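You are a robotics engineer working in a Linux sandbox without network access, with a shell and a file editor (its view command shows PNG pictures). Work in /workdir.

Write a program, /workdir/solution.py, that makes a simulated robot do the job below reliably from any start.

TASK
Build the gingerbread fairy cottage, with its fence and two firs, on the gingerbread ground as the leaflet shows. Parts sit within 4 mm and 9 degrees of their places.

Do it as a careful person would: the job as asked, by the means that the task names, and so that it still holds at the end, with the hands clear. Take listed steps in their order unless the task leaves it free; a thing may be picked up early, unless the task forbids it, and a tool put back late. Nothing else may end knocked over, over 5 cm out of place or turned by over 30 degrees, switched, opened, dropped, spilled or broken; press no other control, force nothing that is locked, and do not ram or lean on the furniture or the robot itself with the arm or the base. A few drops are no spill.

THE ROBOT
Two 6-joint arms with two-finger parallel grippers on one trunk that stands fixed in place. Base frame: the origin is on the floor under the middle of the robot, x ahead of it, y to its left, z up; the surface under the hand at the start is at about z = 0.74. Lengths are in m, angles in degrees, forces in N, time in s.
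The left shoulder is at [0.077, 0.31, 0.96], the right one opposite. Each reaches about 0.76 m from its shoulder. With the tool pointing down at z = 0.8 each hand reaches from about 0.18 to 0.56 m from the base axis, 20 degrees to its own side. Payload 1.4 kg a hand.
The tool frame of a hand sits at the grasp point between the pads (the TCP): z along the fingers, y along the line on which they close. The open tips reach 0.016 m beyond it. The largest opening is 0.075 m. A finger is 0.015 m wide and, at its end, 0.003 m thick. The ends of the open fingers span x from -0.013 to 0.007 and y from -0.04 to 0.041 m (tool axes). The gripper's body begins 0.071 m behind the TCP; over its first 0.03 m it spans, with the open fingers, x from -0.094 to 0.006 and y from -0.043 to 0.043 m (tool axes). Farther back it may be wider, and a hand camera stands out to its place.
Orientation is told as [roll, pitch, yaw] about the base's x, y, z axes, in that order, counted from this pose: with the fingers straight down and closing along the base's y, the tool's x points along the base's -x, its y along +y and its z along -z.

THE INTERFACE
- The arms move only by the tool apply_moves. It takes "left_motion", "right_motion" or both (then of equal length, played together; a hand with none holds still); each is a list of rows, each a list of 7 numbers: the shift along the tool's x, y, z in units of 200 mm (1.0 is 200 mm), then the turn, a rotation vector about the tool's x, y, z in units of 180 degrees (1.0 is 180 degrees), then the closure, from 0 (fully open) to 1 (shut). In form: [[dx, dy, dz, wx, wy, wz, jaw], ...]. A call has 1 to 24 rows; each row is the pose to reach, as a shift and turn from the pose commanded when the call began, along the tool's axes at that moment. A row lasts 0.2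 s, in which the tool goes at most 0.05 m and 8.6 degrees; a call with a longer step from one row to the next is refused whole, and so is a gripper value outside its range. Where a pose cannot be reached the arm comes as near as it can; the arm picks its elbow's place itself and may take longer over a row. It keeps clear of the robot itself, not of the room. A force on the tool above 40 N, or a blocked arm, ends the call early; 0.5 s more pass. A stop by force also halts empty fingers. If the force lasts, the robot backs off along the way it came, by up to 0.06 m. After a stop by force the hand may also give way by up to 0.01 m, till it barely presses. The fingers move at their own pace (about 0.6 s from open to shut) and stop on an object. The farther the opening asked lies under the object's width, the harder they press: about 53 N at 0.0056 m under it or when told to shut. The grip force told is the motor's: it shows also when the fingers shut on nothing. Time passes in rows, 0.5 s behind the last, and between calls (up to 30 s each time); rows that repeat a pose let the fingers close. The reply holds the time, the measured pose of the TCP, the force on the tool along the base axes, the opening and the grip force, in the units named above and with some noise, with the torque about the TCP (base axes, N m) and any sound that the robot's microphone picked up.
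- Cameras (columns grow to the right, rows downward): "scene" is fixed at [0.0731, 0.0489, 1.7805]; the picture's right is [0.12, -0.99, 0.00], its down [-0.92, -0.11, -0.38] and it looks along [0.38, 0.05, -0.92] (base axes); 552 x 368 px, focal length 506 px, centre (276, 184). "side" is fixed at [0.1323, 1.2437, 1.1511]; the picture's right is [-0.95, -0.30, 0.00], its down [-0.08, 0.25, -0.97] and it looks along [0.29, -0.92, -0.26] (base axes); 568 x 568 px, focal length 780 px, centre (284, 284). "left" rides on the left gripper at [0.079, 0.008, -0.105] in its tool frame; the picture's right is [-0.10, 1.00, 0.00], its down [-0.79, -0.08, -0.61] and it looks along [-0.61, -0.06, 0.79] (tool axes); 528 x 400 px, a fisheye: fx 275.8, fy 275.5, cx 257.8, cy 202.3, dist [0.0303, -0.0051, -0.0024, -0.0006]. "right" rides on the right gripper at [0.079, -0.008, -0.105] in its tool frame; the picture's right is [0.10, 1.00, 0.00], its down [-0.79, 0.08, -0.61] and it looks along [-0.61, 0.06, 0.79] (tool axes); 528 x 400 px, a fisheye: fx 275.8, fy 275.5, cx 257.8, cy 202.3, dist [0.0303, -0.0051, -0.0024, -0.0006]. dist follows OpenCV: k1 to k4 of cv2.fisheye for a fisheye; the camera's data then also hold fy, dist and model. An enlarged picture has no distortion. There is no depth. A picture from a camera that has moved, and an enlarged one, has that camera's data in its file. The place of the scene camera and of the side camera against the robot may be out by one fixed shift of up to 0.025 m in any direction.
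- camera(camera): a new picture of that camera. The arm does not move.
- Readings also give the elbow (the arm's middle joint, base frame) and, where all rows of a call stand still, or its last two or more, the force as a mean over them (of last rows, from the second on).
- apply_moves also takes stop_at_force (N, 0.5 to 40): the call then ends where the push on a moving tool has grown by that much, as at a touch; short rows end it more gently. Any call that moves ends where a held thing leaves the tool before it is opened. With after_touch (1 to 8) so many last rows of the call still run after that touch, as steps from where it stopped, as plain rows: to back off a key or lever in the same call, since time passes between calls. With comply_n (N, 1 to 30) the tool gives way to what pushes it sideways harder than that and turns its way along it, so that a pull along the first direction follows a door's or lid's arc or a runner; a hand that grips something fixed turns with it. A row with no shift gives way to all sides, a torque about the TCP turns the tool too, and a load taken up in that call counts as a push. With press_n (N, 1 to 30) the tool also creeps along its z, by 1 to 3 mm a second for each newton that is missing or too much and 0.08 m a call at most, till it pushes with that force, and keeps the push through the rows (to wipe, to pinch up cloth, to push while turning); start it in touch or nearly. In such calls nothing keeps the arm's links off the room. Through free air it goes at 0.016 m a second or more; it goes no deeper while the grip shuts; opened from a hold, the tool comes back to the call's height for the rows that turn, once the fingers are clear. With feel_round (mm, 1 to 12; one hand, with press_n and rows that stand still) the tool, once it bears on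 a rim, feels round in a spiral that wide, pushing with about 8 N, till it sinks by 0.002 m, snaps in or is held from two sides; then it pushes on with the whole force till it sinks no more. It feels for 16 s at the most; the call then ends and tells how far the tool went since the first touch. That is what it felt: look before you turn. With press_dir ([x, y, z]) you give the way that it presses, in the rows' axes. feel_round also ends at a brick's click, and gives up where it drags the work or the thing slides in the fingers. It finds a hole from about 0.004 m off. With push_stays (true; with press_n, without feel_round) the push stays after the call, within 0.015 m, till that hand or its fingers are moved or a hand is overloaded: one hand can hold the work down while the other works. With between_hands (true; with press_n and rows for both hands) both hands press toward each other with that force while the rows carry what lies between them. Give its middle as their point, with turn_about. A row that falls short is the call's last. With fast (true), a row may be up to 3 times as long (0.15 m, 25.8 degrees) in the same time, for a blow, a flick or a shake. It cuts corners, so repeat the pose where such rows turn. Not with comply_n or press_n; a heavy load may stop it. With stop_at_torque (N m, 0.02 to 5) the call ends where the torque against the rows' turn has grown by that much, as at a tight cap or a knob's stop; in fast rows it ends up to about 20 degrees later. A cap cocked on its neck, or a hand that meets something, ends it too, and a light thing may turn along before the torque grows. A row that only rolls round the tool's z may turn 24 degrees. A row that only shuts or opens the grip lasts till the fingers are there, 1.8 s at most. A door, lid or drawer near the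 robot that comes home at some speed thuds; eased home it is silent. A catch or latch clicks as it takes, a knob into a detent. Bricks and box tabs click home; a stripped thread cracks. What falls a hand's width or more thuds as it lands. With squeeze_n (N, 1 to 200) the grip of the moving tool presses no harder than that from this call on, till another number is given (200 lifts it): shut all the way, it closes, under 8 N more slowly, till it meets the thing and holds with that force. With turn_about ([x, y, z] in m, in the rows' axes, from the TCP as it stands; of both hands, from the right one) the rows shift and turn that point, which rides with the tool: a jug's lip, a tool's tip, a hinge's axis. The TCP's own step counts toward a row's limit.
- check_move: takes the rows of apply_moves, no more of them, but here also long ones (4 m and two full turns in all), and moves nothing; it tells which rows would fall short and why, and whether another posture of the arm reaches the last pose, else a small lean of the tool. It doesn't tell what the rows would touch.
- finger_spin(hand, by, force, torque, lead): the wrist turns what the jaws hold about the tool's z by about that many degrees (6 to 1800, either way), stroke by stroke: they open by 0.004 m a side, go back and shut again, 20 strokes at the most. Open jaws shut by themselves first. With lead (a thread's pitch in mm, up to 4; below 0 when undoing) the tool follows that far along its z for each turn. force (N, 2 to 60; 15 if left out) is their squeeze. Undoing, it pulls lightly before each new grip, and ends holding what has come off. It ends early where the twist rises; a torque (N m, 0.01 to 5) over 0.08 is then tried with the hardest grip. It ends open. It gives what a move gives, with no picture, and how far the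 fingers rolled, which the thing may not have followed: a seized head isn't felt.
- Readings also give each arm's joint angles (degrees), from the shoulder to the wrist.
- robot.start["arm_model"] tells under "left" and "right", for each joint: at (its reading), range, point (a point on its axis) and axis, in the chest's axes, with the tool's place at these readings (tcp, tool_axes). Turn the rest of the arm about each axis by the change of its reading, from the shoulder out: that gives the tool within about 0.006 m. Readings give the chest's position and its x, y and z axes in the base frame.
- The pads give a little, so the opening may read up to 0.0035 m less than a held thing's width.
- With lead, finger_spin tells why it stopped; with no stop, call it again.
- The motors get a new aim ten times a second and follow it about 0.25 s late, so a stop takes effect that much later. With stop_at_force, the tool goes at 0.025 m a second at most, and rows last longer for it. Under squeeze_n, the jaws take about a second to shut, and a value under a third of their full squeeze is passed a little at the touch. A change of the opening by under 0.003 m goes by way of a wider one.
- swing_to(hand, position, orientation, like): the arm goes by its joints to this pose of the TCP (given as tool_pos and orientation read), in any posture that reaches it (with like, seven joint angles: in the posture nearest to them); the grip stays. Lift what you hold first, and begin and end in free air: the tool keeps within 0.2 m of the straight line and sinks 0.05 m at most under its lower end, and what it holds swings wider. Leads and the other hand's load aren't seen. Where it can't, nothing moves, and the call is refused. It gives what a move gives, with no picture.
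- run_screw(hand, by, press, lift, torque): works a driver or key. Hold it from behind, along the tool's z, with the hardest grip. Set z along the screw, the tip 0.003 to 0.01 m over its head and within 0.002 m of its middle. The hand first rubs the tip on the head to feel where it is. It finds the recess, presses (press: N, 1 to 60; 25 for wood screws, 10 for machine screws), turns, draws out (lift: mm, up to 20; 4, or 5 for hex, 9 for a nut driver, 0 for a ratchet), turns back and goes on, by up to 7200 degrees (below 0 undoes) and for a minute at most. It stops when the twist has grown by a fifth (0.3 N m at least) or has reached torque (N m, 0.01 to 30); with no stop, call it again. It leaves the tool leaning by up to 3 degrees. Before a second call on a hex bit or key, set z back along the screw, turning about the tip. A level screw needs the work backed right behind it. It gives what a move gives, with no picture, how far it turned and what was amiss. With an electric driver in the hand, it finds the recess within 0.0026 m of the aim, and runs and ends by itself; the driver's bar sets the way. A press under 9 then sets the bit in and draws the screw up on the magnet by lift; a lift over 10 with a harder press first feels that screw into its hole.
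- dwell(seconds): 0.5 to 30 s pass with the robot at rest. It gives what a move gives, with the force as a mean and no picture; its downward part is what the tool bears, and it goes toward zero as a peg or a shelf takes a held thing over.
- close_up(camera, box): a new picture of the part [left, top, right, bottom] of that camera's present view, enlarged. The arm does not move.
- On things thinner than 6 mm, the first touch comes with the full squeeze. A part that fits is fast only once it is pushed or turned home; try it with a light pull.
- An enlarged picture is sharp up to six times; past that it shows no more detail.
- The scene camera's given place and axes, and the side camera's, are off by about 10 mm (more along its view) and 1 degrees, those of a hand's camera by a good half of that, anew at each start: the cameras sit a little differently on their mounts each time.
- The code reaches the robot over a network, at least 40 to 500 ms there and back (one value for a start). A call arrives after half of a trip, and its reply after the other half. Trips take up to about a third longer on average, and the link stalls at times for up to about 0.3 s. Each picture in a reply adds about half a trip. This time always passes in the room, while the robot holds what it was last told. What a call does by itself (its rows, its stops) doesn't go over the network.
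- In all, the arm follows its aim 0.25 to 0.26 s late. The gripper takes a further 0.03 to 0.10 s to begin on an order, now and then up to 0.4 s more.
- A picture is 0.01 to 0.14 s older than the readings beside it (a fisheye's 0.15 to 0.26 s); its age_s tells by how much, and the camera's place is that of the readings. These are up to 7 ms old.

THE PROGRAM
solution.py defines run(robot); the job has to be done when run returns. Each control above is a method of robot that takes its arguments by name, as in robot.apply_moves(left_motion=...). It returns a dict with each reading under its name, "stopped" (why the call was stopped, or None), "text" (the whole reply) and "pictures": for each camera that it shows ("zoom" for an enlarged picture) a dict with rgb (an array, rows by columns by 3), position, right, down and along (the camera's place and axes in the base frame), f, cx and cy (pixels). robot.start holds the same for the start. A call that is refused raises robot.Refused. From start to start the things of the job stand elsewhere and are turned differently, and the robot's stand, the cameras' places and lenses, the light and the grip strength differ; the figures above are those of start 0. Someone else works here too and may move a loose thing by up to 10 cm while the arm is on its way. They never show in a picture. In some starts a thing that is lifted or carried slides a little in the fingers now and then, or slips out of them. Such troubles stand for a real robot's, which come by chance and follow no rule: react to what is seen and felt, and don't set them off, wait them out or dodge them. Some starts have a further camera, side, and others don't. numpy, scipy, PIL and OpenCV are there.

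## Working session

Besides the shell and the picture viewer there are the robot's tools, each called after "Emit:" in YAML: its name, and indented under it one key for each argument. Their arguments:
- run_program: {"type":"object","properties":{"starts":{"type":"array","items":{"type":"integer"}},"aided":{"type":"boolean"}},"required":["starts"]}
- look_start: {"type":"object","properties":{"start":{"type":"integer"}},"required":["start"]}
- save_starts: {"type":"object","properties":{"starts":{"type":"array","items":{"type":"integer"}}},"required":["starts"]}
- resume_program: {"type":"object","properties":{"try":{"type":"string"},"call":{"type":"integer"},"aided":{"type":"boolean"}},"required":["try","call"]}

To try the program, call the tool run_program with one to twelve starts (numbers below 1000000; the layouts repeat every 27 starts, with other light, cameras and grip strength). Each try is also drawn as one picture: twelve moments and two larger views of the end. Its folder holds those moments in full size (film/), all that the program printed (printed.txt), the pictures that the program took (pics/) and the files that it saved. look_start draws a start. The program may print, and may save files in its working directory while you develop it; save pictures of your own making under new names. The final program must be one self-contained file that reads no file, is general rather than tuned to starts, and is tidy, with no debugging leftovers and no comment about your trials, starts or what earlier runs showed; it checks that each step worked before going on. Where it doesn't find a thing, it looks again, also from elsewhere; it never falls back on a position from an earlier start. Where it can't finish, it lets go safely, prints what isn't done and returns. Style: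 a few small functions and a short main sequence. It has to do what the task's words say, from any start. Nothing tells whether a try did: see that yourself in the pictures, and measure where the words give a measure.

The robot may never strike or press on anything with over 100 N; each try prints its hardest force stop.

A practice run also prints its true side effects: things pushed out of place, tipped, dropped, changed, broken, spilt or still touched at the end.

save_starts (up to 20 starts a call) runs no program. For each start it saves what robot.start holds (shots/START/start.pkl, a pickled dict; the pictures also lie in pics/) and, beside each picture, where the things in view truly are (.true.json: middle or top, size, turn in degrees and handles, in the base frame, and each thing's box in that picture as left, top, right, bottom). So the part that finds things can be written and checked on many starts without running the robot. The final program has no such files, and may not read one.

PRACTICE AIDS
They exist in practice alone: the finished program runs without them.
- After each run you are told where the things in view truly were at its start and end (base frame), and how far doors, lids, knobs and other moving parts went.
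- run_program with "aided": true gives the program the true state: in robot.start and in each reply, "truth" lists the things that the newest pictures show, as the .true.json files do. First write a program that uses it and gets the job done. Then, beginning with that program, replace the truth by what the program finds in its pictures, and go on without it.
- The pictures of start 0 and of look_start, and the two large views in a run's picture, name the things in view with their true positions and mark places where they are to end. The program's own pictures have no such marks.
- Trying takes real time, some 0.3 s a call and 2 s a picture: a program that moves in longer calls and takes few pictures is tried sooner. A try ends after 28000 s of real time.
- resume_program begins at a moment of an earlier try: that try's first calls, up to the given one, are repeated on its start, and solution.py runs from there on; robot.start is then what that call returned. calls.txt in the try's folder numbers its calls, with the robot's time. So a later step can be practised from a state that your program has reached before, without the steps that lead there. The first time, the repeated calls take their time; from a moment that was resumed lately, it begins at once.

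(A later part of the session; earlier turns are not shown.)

View /workdir/v/a.png

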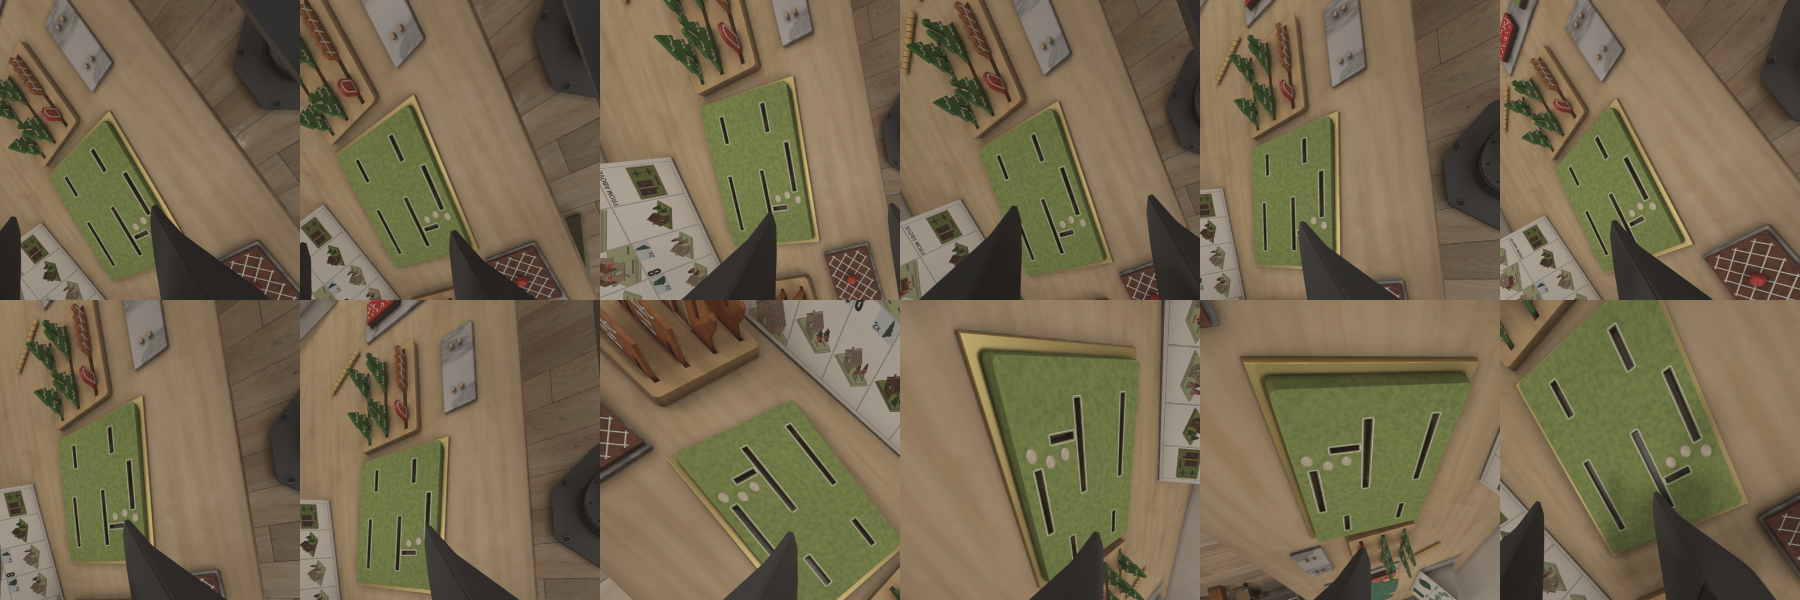

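```bash
cd /workdir; wc src/*.py dev/*.py; ls runs
```

```text
    89    390   2748 src/10_geometry.py
   143    928   6761 src/20_shapes.py
    43    546   3685 src/25_parts.py
   229   1738  13018 src/30_vision.py
   210   1291  10134 src/40_arm.py
   148    921   7332 src/50_room.py
   116    743   5909 src/60_look.py
   109    673   5215 src/65_find.py
   128    933   6574 src/70_grips.py
   201   1105   9088 src/80_work.py
    52    147   2914 dev/arm0.py
     1      1     25 dev/at.py
    16     47    684 dev/cal1.py
    32    101   1988 dev/cal2.py
     1      8    343 dev/cal3.py
     7     45    327 dev/cheat.py
   120    384   6868 dev/dv.py
     4     11    236 dev/ed.py
    65    483   3922 dev/exp1.py
    30    311   2100 dev/exp2.py
    14     85    678 dev/exp3.py
    14    148   1180 dev/exp4.py
    10     26    504 dev/faces.py
    27     68   1630 dev/fake.py
    47    103   2467 dev/gfit.py
    47    111   2444 dev/kin.py
    68    587   4697 dev/log.py
    59    237   3446 dev/mock.py
    27     82   1346 dev/reach.py
    26    218   1497 dev/rec.py
    11     51    531 dev/resume.py
    64    213   5178 dev/shp.py
    17     47   1088 dev/t1.py
    10     24    577 dev/t10.py
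    28     58   1664 dev/t11.py
    11     50    662 dev/t12.py
     9     27    514 dev/t13.py
    30     82   1979 dev/t14.py
    32    134   1577 dev/t15.py
    21     91   1311 dev/t16.py
    10     43    577 dev/t17.py
     9     51    761 dev/t18.py
     7     18    213 dev/t19.py
     4      8    180 dev/t2.py
    24     86   1278 dev/t20.py
    14     54    645 dev/t21.py
    31    142   1776 dev/t22.py
    12     40    757 dev/t23.py
     2     11    143 dev/t24.py
    21     65   1105 dev/t25.py
    18     50   1043 dev/t26.py
    13     40    941 dev/t27.py
    14     50    970 dev/t28.py
    22     70   1185 dev/t3.py
    12     52    680 dev/t4.py
    22     49   1154 dev/t5.py
    17     33    824 dev/t6.py
    10     35    508 dev/t7.py
    14     51    794 dev/t8.py
    15     53    995 dev/t9.py
    35     88   1769 dev/util.py
  2642  14337 143139 total
002_start0
003_start10
004_start0
005_start10
005_start11
005_start8
006_start11
006_start6
006_start8
006_start9
007_start3
007_start9
008_start0
008_start1
008_start10
008_start11
008_start2
008_start3
008_start4
008_start5
008_start6
008_start7
008_start8
008_start9
009_start1
009_start10
009_start6
009_start7
010_start7
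010_start8
011_start0
011_start7
011_start8
012_start8
013_start8
014_start8
015_start0
015_start7
015_start9
```

```bash
cd /workdir; cat src/00* src/10_geometry.py src/60_look.py src/65_find.py
```

```text
"""Builds the gingerbread fairy cottage in the order of its leaflet.

Every part is found and measured by fitting its outline and icing to pictures of the hand cameras.
One hand carries a part while the other watches it go into its place.
Lengths are in mm and angles in degrees; a pose is a 4 x 4 matrix, or a stack of them.
"""
import functools

import cv2
import numpy as np
from scipy.ndimage import gaussian_filter1d
from scipy.optimize import least_squares
from scipy.spatial.transform import Rotation

X, Y, Z = np.eye(3)
TABLE, RACKED, RACK, LAWN = 740.0, 746.0, 758.0, 762.0  # heights: table, foot of a racked plate, a rack, the ground
RANDOM = np.random.default_rng(1)


class Trouble(Exception):
    """A step did not work."""


# ---------------------------------------------------------------- poses

def pose(origin=(0, 0, 0), turn=(0, 0, 0)):
    """The pose with this origin and this rotation vector."""
    origin, turn = np.broadcast_arrays(np.asarray(origin, float), np.asarray(turn, float))
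    T = np.zeros(origin.shape[:-1] + (4, 4))
    axes = Rotation.from_rotvec(np.radians(turn).reshape(-1, 3)).as_matrix()
    T[..., :3, :3] = axes.reshape(origin.shape + (3,))
    T[..., :3, 3] = origin
    T[..., 3, 3] = 1
    return T


def spin(axis, angle):
    """The pose turned about X, Y or Z."""
    angle = np.radians(angle)
    i, j = (axis.argmax() + 1) % 3, (axis.argmax() + 2) % 3
    T = np.zeros(np.shape(angle) + (4, 4)) + np.eye(4)
    T[..., i, i] = T[..., j, j] = np.cos(angle)
    T[..., j, i], T[..., i, j] = np.sin(angle), -np.sin(angle)
    return T


def shift(x=0.0, y=0.0, z=0.0):
    return np.array([[1.0, 0, 0, x], [0, 1, 0, y], [0, 0, 1, z], [0, 0, 0, 1]])


def nudge(six):
    """The pose for six numbers: a shift and a rotation vector."""
    return pose(six[..., :3], six[..., 3:])


def inv(T):
    return np.linalg.inv(T)


def gap(A, B):
    """The shift and the rotation vector from pose A to pose B, in A's axes."""
    D = inv(A) @ B
    turn = Rotation.from_matrix(D[..., :3, :3].reshape(-1, 3, 3)).as_rotvec(degrees=True)
    return np.concatenate([D[..., :3, 3], turn.reshape(D.shape[:-2] + (3,))], -1)


def put(T, points):
    """Points of the frame T, in the frame that T is told in."""
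    return points @ np.swapaxes(T[..., :3, :3], -1, -2) + T[..., None, :3, 3]


def norm(v):
    return np.sqrt(np.einsum("...i,...i", v, v))


def unit(v):
    return v / (norm(v)[..., None] + 1e-12)


def grid(*axes):
    """All combinations of the axes' values, one to a row."""
    return np.stack(np.meshgrid(*axes, indexing="ij"), -1).reshape(-1, len(axes))


def thin(rows, count):
    """At most about count of the rows, evenly spread."""
    return rows[::max(1, round(len(rows) / count))]


# ---------------------------------------------------------------- looking

def snap(room, arm, target, radius):
    picture = arm.photo(target, radius)
    return View(picture, arm.T @ arm.mount, target, [(hand(round(each.width)), each.T) for each in room.arms])


def rows_between(q, others):
    """Roughly how many rows the way between postures takes."""
    return np.abs((others - q) / (5, 5, 6, 8, 8, 8)).max(-1)


def free_stands(room, arm, target, near, far, count=120):
    """Postures that see the target and are clear of everything, the nearest first, with the camera's places."""
    q, eyes = room.stands(arm, target, near, far)
    order = np.argsort(rows_between(arm.q, q) + RANDOM.exponential(12, len(q)))[:count]
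    order = order[room.clearance(arm, q[order], room.obstacles(arm)) > 25] if len(q) else order
    if not len(order):
        raise Trouble(f"the {arm.name} camera finds no place to look from")
    return q[order], eyes[order]


def overlook(room, arm, target, radius):
    """A picture of a patch of the table, steeply from above."""
    q, eyes = free_stands(room, arm, target, 1.5 * radius, 2.3 * radius, 300)
    slant = np.degrees(np.arccos(unit(eyes - target)[:, 2]))
    merit = norm(eyes - target) / radius * 20 - np.abs(slant - 35) - rows_between(arm.q, q) / 2
    room.travel(arm, q[merit.argmax()], rest=1)
    return snap(room, arm, target, radius)


def vantage(room, arm, parts, target, radius, eyes_before=()):
    """Moves the camera to where it tells most about the parts, beyond what earlier pictures tell."""
    q, eyes = free_stands(room, arm, target, max(170, 2.2 * radius), max(330, 3.5 * radius))
    other = room.other(arm)
    blockers = room.blockers(but=parts) + [(part.shape, part.T) for part in parts] + [(other.hand, other.T)]
    before = [0.3 * np.eye(6) + sum(insight(part.shape, part.T, eye, blockers) for eye in eyes_before) for part in parts]
    merit = [sum(np.linalg.slogdet(old + insight(part.shape, part.T, eye, blockers))[1] for part, old in zip(parts, before))
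             for eye in eyes[:30]]
    room.travel(arm, q[np.argmax(merit - 0.06 * rows_between(arm.q, q[:30]))], rest=1)


def scatter(shape, lying, target, radius, count):
    """Random poses round the target; lying is a pose of the shape at the right height."""
    x, y, heading = RANDOM.uniform((-radius, -radius, 0), (radius, radius, 360), (count, 3)).T
    return pose(np.c_[x + target[0], y + target[1], 0 * x]) @ spin(Z, heading) @ lying


def calibrate(room, sightings):
    """Finds the ground's pose, and each arm's joint offsets, camera mount and base, that explain the sightings."""
    first = room.ground.T
    usual = np.r_[0, 0.6, np.zeros(14), -0.55, 0]
    leeway = np.r_[0.7, 0.5, 0.6, 4, 3, 3.5, 5, 5, 9, 0.5, 0.5, 0.5, 20, 10, 5, 0.5, 0.4, 0.1]

    def errors(numbers):
        T = room.ground.T = first @ nudge(numbers[36:])
        rows = [numbers[:36], [(T[2, 3] - LAWN) / 0.5], T[:2, 2] / 0.002]
        for arm, own in zip(room.arms, usual + leeway * numbers[:36].reshape(2, 18)):
            foot = shift(60, 300 * arm.side, 960)
            arm.offset, arm.mount, arm.base = own[:6], arm.told_mount @ nudge(own[6:12]), foot @ nudge(own[12:]) @ inv(foot)
            rows.append((arm.tool(REST) - arm.told(REST))[:3, 3] / 6)
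            if sightings[arm]:
                q, seen = map(np.array, zip(*sightings[arm]))
                rows.append((gap(T, arm.tool(q) @ arm.mount @ seen) / np.repeat([0.7, 0.15], 3)).ravel())
        return np.concatenate(rows)

    errors(least_squares(errors, np.zeros(42), loss="soft_l1", f_scale=2).x)


def sight_ground(room, arm, view, poses, spread):
    """The ground's pose in the camera's frame, or None."""
    for T in seek(GROUND, poses, spread, [view])[0][:3]:
        (T,), agreement = fit([(GROUND, T, (30, 30, 30, 6, 6, 6), FIRM)], [view], reaches=(8, 6, 4, 3, 2, 1.5, 1, 1))
        if agreement.min() > 0.4:
            return inv(view.T) @ T
    return None


def behind(ground):
    """Points on the nearest place where the leaflet can stand, leaning back behind the ground."""
    far = put(ground, grid((-160, 160), (-110, 110), (0,)))[:, 0].max()
    y, up = grid(np.arange(-150, 201, 20), np.arange(0, 270, 20)).T
    return np.c_[far + 10 + 0.45 * up, ground[1, 3] + y, TABLE + up]


def learn_arms(room):
    """Finds the ground, and from how it looks in several postures learns where the hands and cameras truly are."""
    sightings = {arm: [] for arm in room.arms}
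    for arm in room.arms:
        for _ in range(12):
            if len(sightings[arm]) == 6:
                break
            rough = 1 if not sightings[arm] else 0.4
            if room.ground.T is None:
                target = np.array([460, 50, LAWN])
                view = overlook(room, arm, target, 260)
                poses = scatter(GROUND, pose((0, 0, LAWN)), target, 220, 60000)
            else:
                target = room.ground.T[:3, 3]
                q, _ = free_stands(room, arm, target, 280, 420, 300)
                novelty = np.min([norm((q - old) * (1, 1, 1, 1, 1, 0.6)) for old, _ in sightings[arm] or [(arm.q, 0)]], 0)
                room.travel(arm, q[np.argmax(novelty * bool(sightings[arm]) - rows_between(arm.q, q))], rest=1)
                view = snap(room, arm, target, 160 + 50 * rough)
                poses = room.ground.T @ nudge(RANDOM.normal(size=(8000, 6)) * (30, 30, 10, 2, 2, 3) * rough)
            seen = sight_ground(room, arm, view, poses, np.array([6, 6, 10, 2, 2, 3]))
            if seen is not None:
                sightings[arm].append((arm.q, seen))
                room.ground.T = view.T @ seen if room.ground.T is None else room.ground.T
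                calibrate(room, sightings)
                room.leaflet = behind(room.ground.T)
        else:
            raise Trouble("the ground is not to be found")
        room.park(arm)
    return sightings


# ---------------------------------------------------------------- finding and measuring the parts

PATCHES = [(560, 400), (330, 500), (330, 250), (540, -230), (330, -130), (560, -30), (560, 170), (330, -380), (560, -450)]


def masked(room, views, but=()):
    for view in views:
        view.blockers = view.hands + room.blockers(but)
    return views


def rests(shape):
    """The ways in which a loose thing rests: lying on the table, a board or the lawn, or standing in a rack."""
    if shape is GROUND:
        return np.array([shift(z=LAWN)])
    if shape is ROLL:
        return np.array([shift(z=z + 6.5) @ UPRIGHT for z in (TABLE, TABLE + 8, LAWN)])
    lying = [shift(z=z + 3.5) for z in (TABLE, TABLE + 8, LAWN)]
    return np.array(lying + [shift(z=RACKED) @ UPRIGHT] * (0 if shape is ROOF else 4))


def best_pose(shape, poses, views):
    """The best pose bred from the given ones, with its rating and its agreement."""
    if not len(poses):
        return None, 0, 0
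    poses, ratings = seek(shape, poses, np.full(6, 3.0), views)
    (T,), agreement = fit([(shape, poses[0], [4] * 6, FIRM)], views, reaches=(4, 3, 2, 1.5, 1))
    return T, ratings[0], agreement.mean()


def identify(room, wanted, lead, views):
    """Finds which of the wanted parts the views show at the lead's place, and notes it."""
    rivals = {part.shape: part for part in wanted if part.T is None and part.shape.colour == lead.shape.colour}
    results = []
    for shape, part in rivals.items():
        poses = guesses(views[-1], shape, rests(shape))
        poses = np.r_[poses[norm(put(poses, shape.middle[None])[:, 0] - lead.centre) < 50], [lead.T] * 20]
        T, rating, agreement = best_pose(shape, poses, views)
        results.append((rating * agreement * (agreement > 0.4), part, T))
    score, part, T = max(results, key=lambda result: result[0])
    clash = part.shape.distance(put(inv(T), room.things()[:, :3])).min(initial=9) < -2
    if score > 0.45 and not clash:
        room.found(part, T)
    return part.T is not None


def search(room, wanted, patches):
    """Looks over the patches of the table, and closer at whatever resembles a wanted part, until all are found."""
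    for x, y in patches:
        arm = room.arms[y < 50]
        arm = room.other(arm) if arm.load else arm
        overview, mistaken = overlook(room, arm, np.array([x, y, LAWN]), 200), []
        for shape in dict.fromkeys(part.shape for part in wanted):
            while any(part.T is None and part.shape is shape for part in wanted) and len(mistaken) < 4:
                overview.blockers = overview.hands + room.blockers() + mistaken
                lead = Part(shape)
                lead.T, rating, agreement = best_pose(shape, guesses(overview, shape, rests(shape)), [overview])
                if rating < 0.8 or agreement < 0.3:
                    break
                vantage(room, arm, [lead], lead.centre, shape.radius + 35, [overview.T[:3, 3]])
                if not identify(room, wanted, lead, masked(room, [overview, snap(room, arm, lead.centre, shape.radius + 35)])):
                    mistaken.append((shape, lead.T))
        if all(part.T is not None for part in wanted):
            return
    raise Trouble("not to be found: " + ", ".join(part.shape.name for part in wanted if part.T is None))


def measure(room, parts, views, enough=0.3):
    """Fits the parts to the views, as the last camera sees them, seeking round about if need be. Tells if all agree."""
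    poses, views = [part.T for part in parts], masked(room, views, but=parts)
    for _ in range(2):
        things = [(part.shape, T, (6, 6, 6, 4, 4, 4), part.squash) for part, T in zip(parts, poses)]
        fitted, agreement = fit(things, views)
        if agreement.mean(1).min() > enough:
            for part, T in zip(parts, fitted):
                room.found(part, T)
            return True
        for k in np.nonzero(agreement.mean(1) <= enough)[0]:
            spread = (25, 25, 2, 1, 1, 6) if parts[k] is room.ground else (9, 9, 9, 9, 9, 9)
            middle = pose(parts[k].shape.middle)
            about = parts[k].T @ middle @ nudge(RANDOM.normal(size=(20000, 6)) * spread) @ inv(middle)
            poses[k] = seek(parts[k].shape, about, np.full(6, 3.0), views)[0][0]
    return False


def locate(room, part):
    """Measures a part that no hand holds, and searches for it if it is not where it was. Gives the views that show it."""
    for _ in range(2):
        centre, radius = part.centre, part.shape.radius + 25
        arm = room.arms[int(centre[1] < 30)]
        arm = room.other(arm) if arm.load else arm
        vantage(room, arm, [part], centre, radius)
        views = [snap(room, arm, centre, radius)]
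        if measure(room, [part], views, enough=0.4):
            return views
        last, part.T = part.T, None
        try:
            search(room, [part], sorted([tuple(centre[:2])] + PATCHES, key=lambda patch: norm(patch - centre[:2])))
        finally:
            part.T = last if part.T is None else part.T
    raise Trouble(f"the {part.shape.name} cannot be made out")


def survey(room):
    """Finds all the parts."""
    search(room, room.parts, PATCHES * 2)
    room.floor = LAWN + 10

cat: 'src/00*': No such file or directory
```

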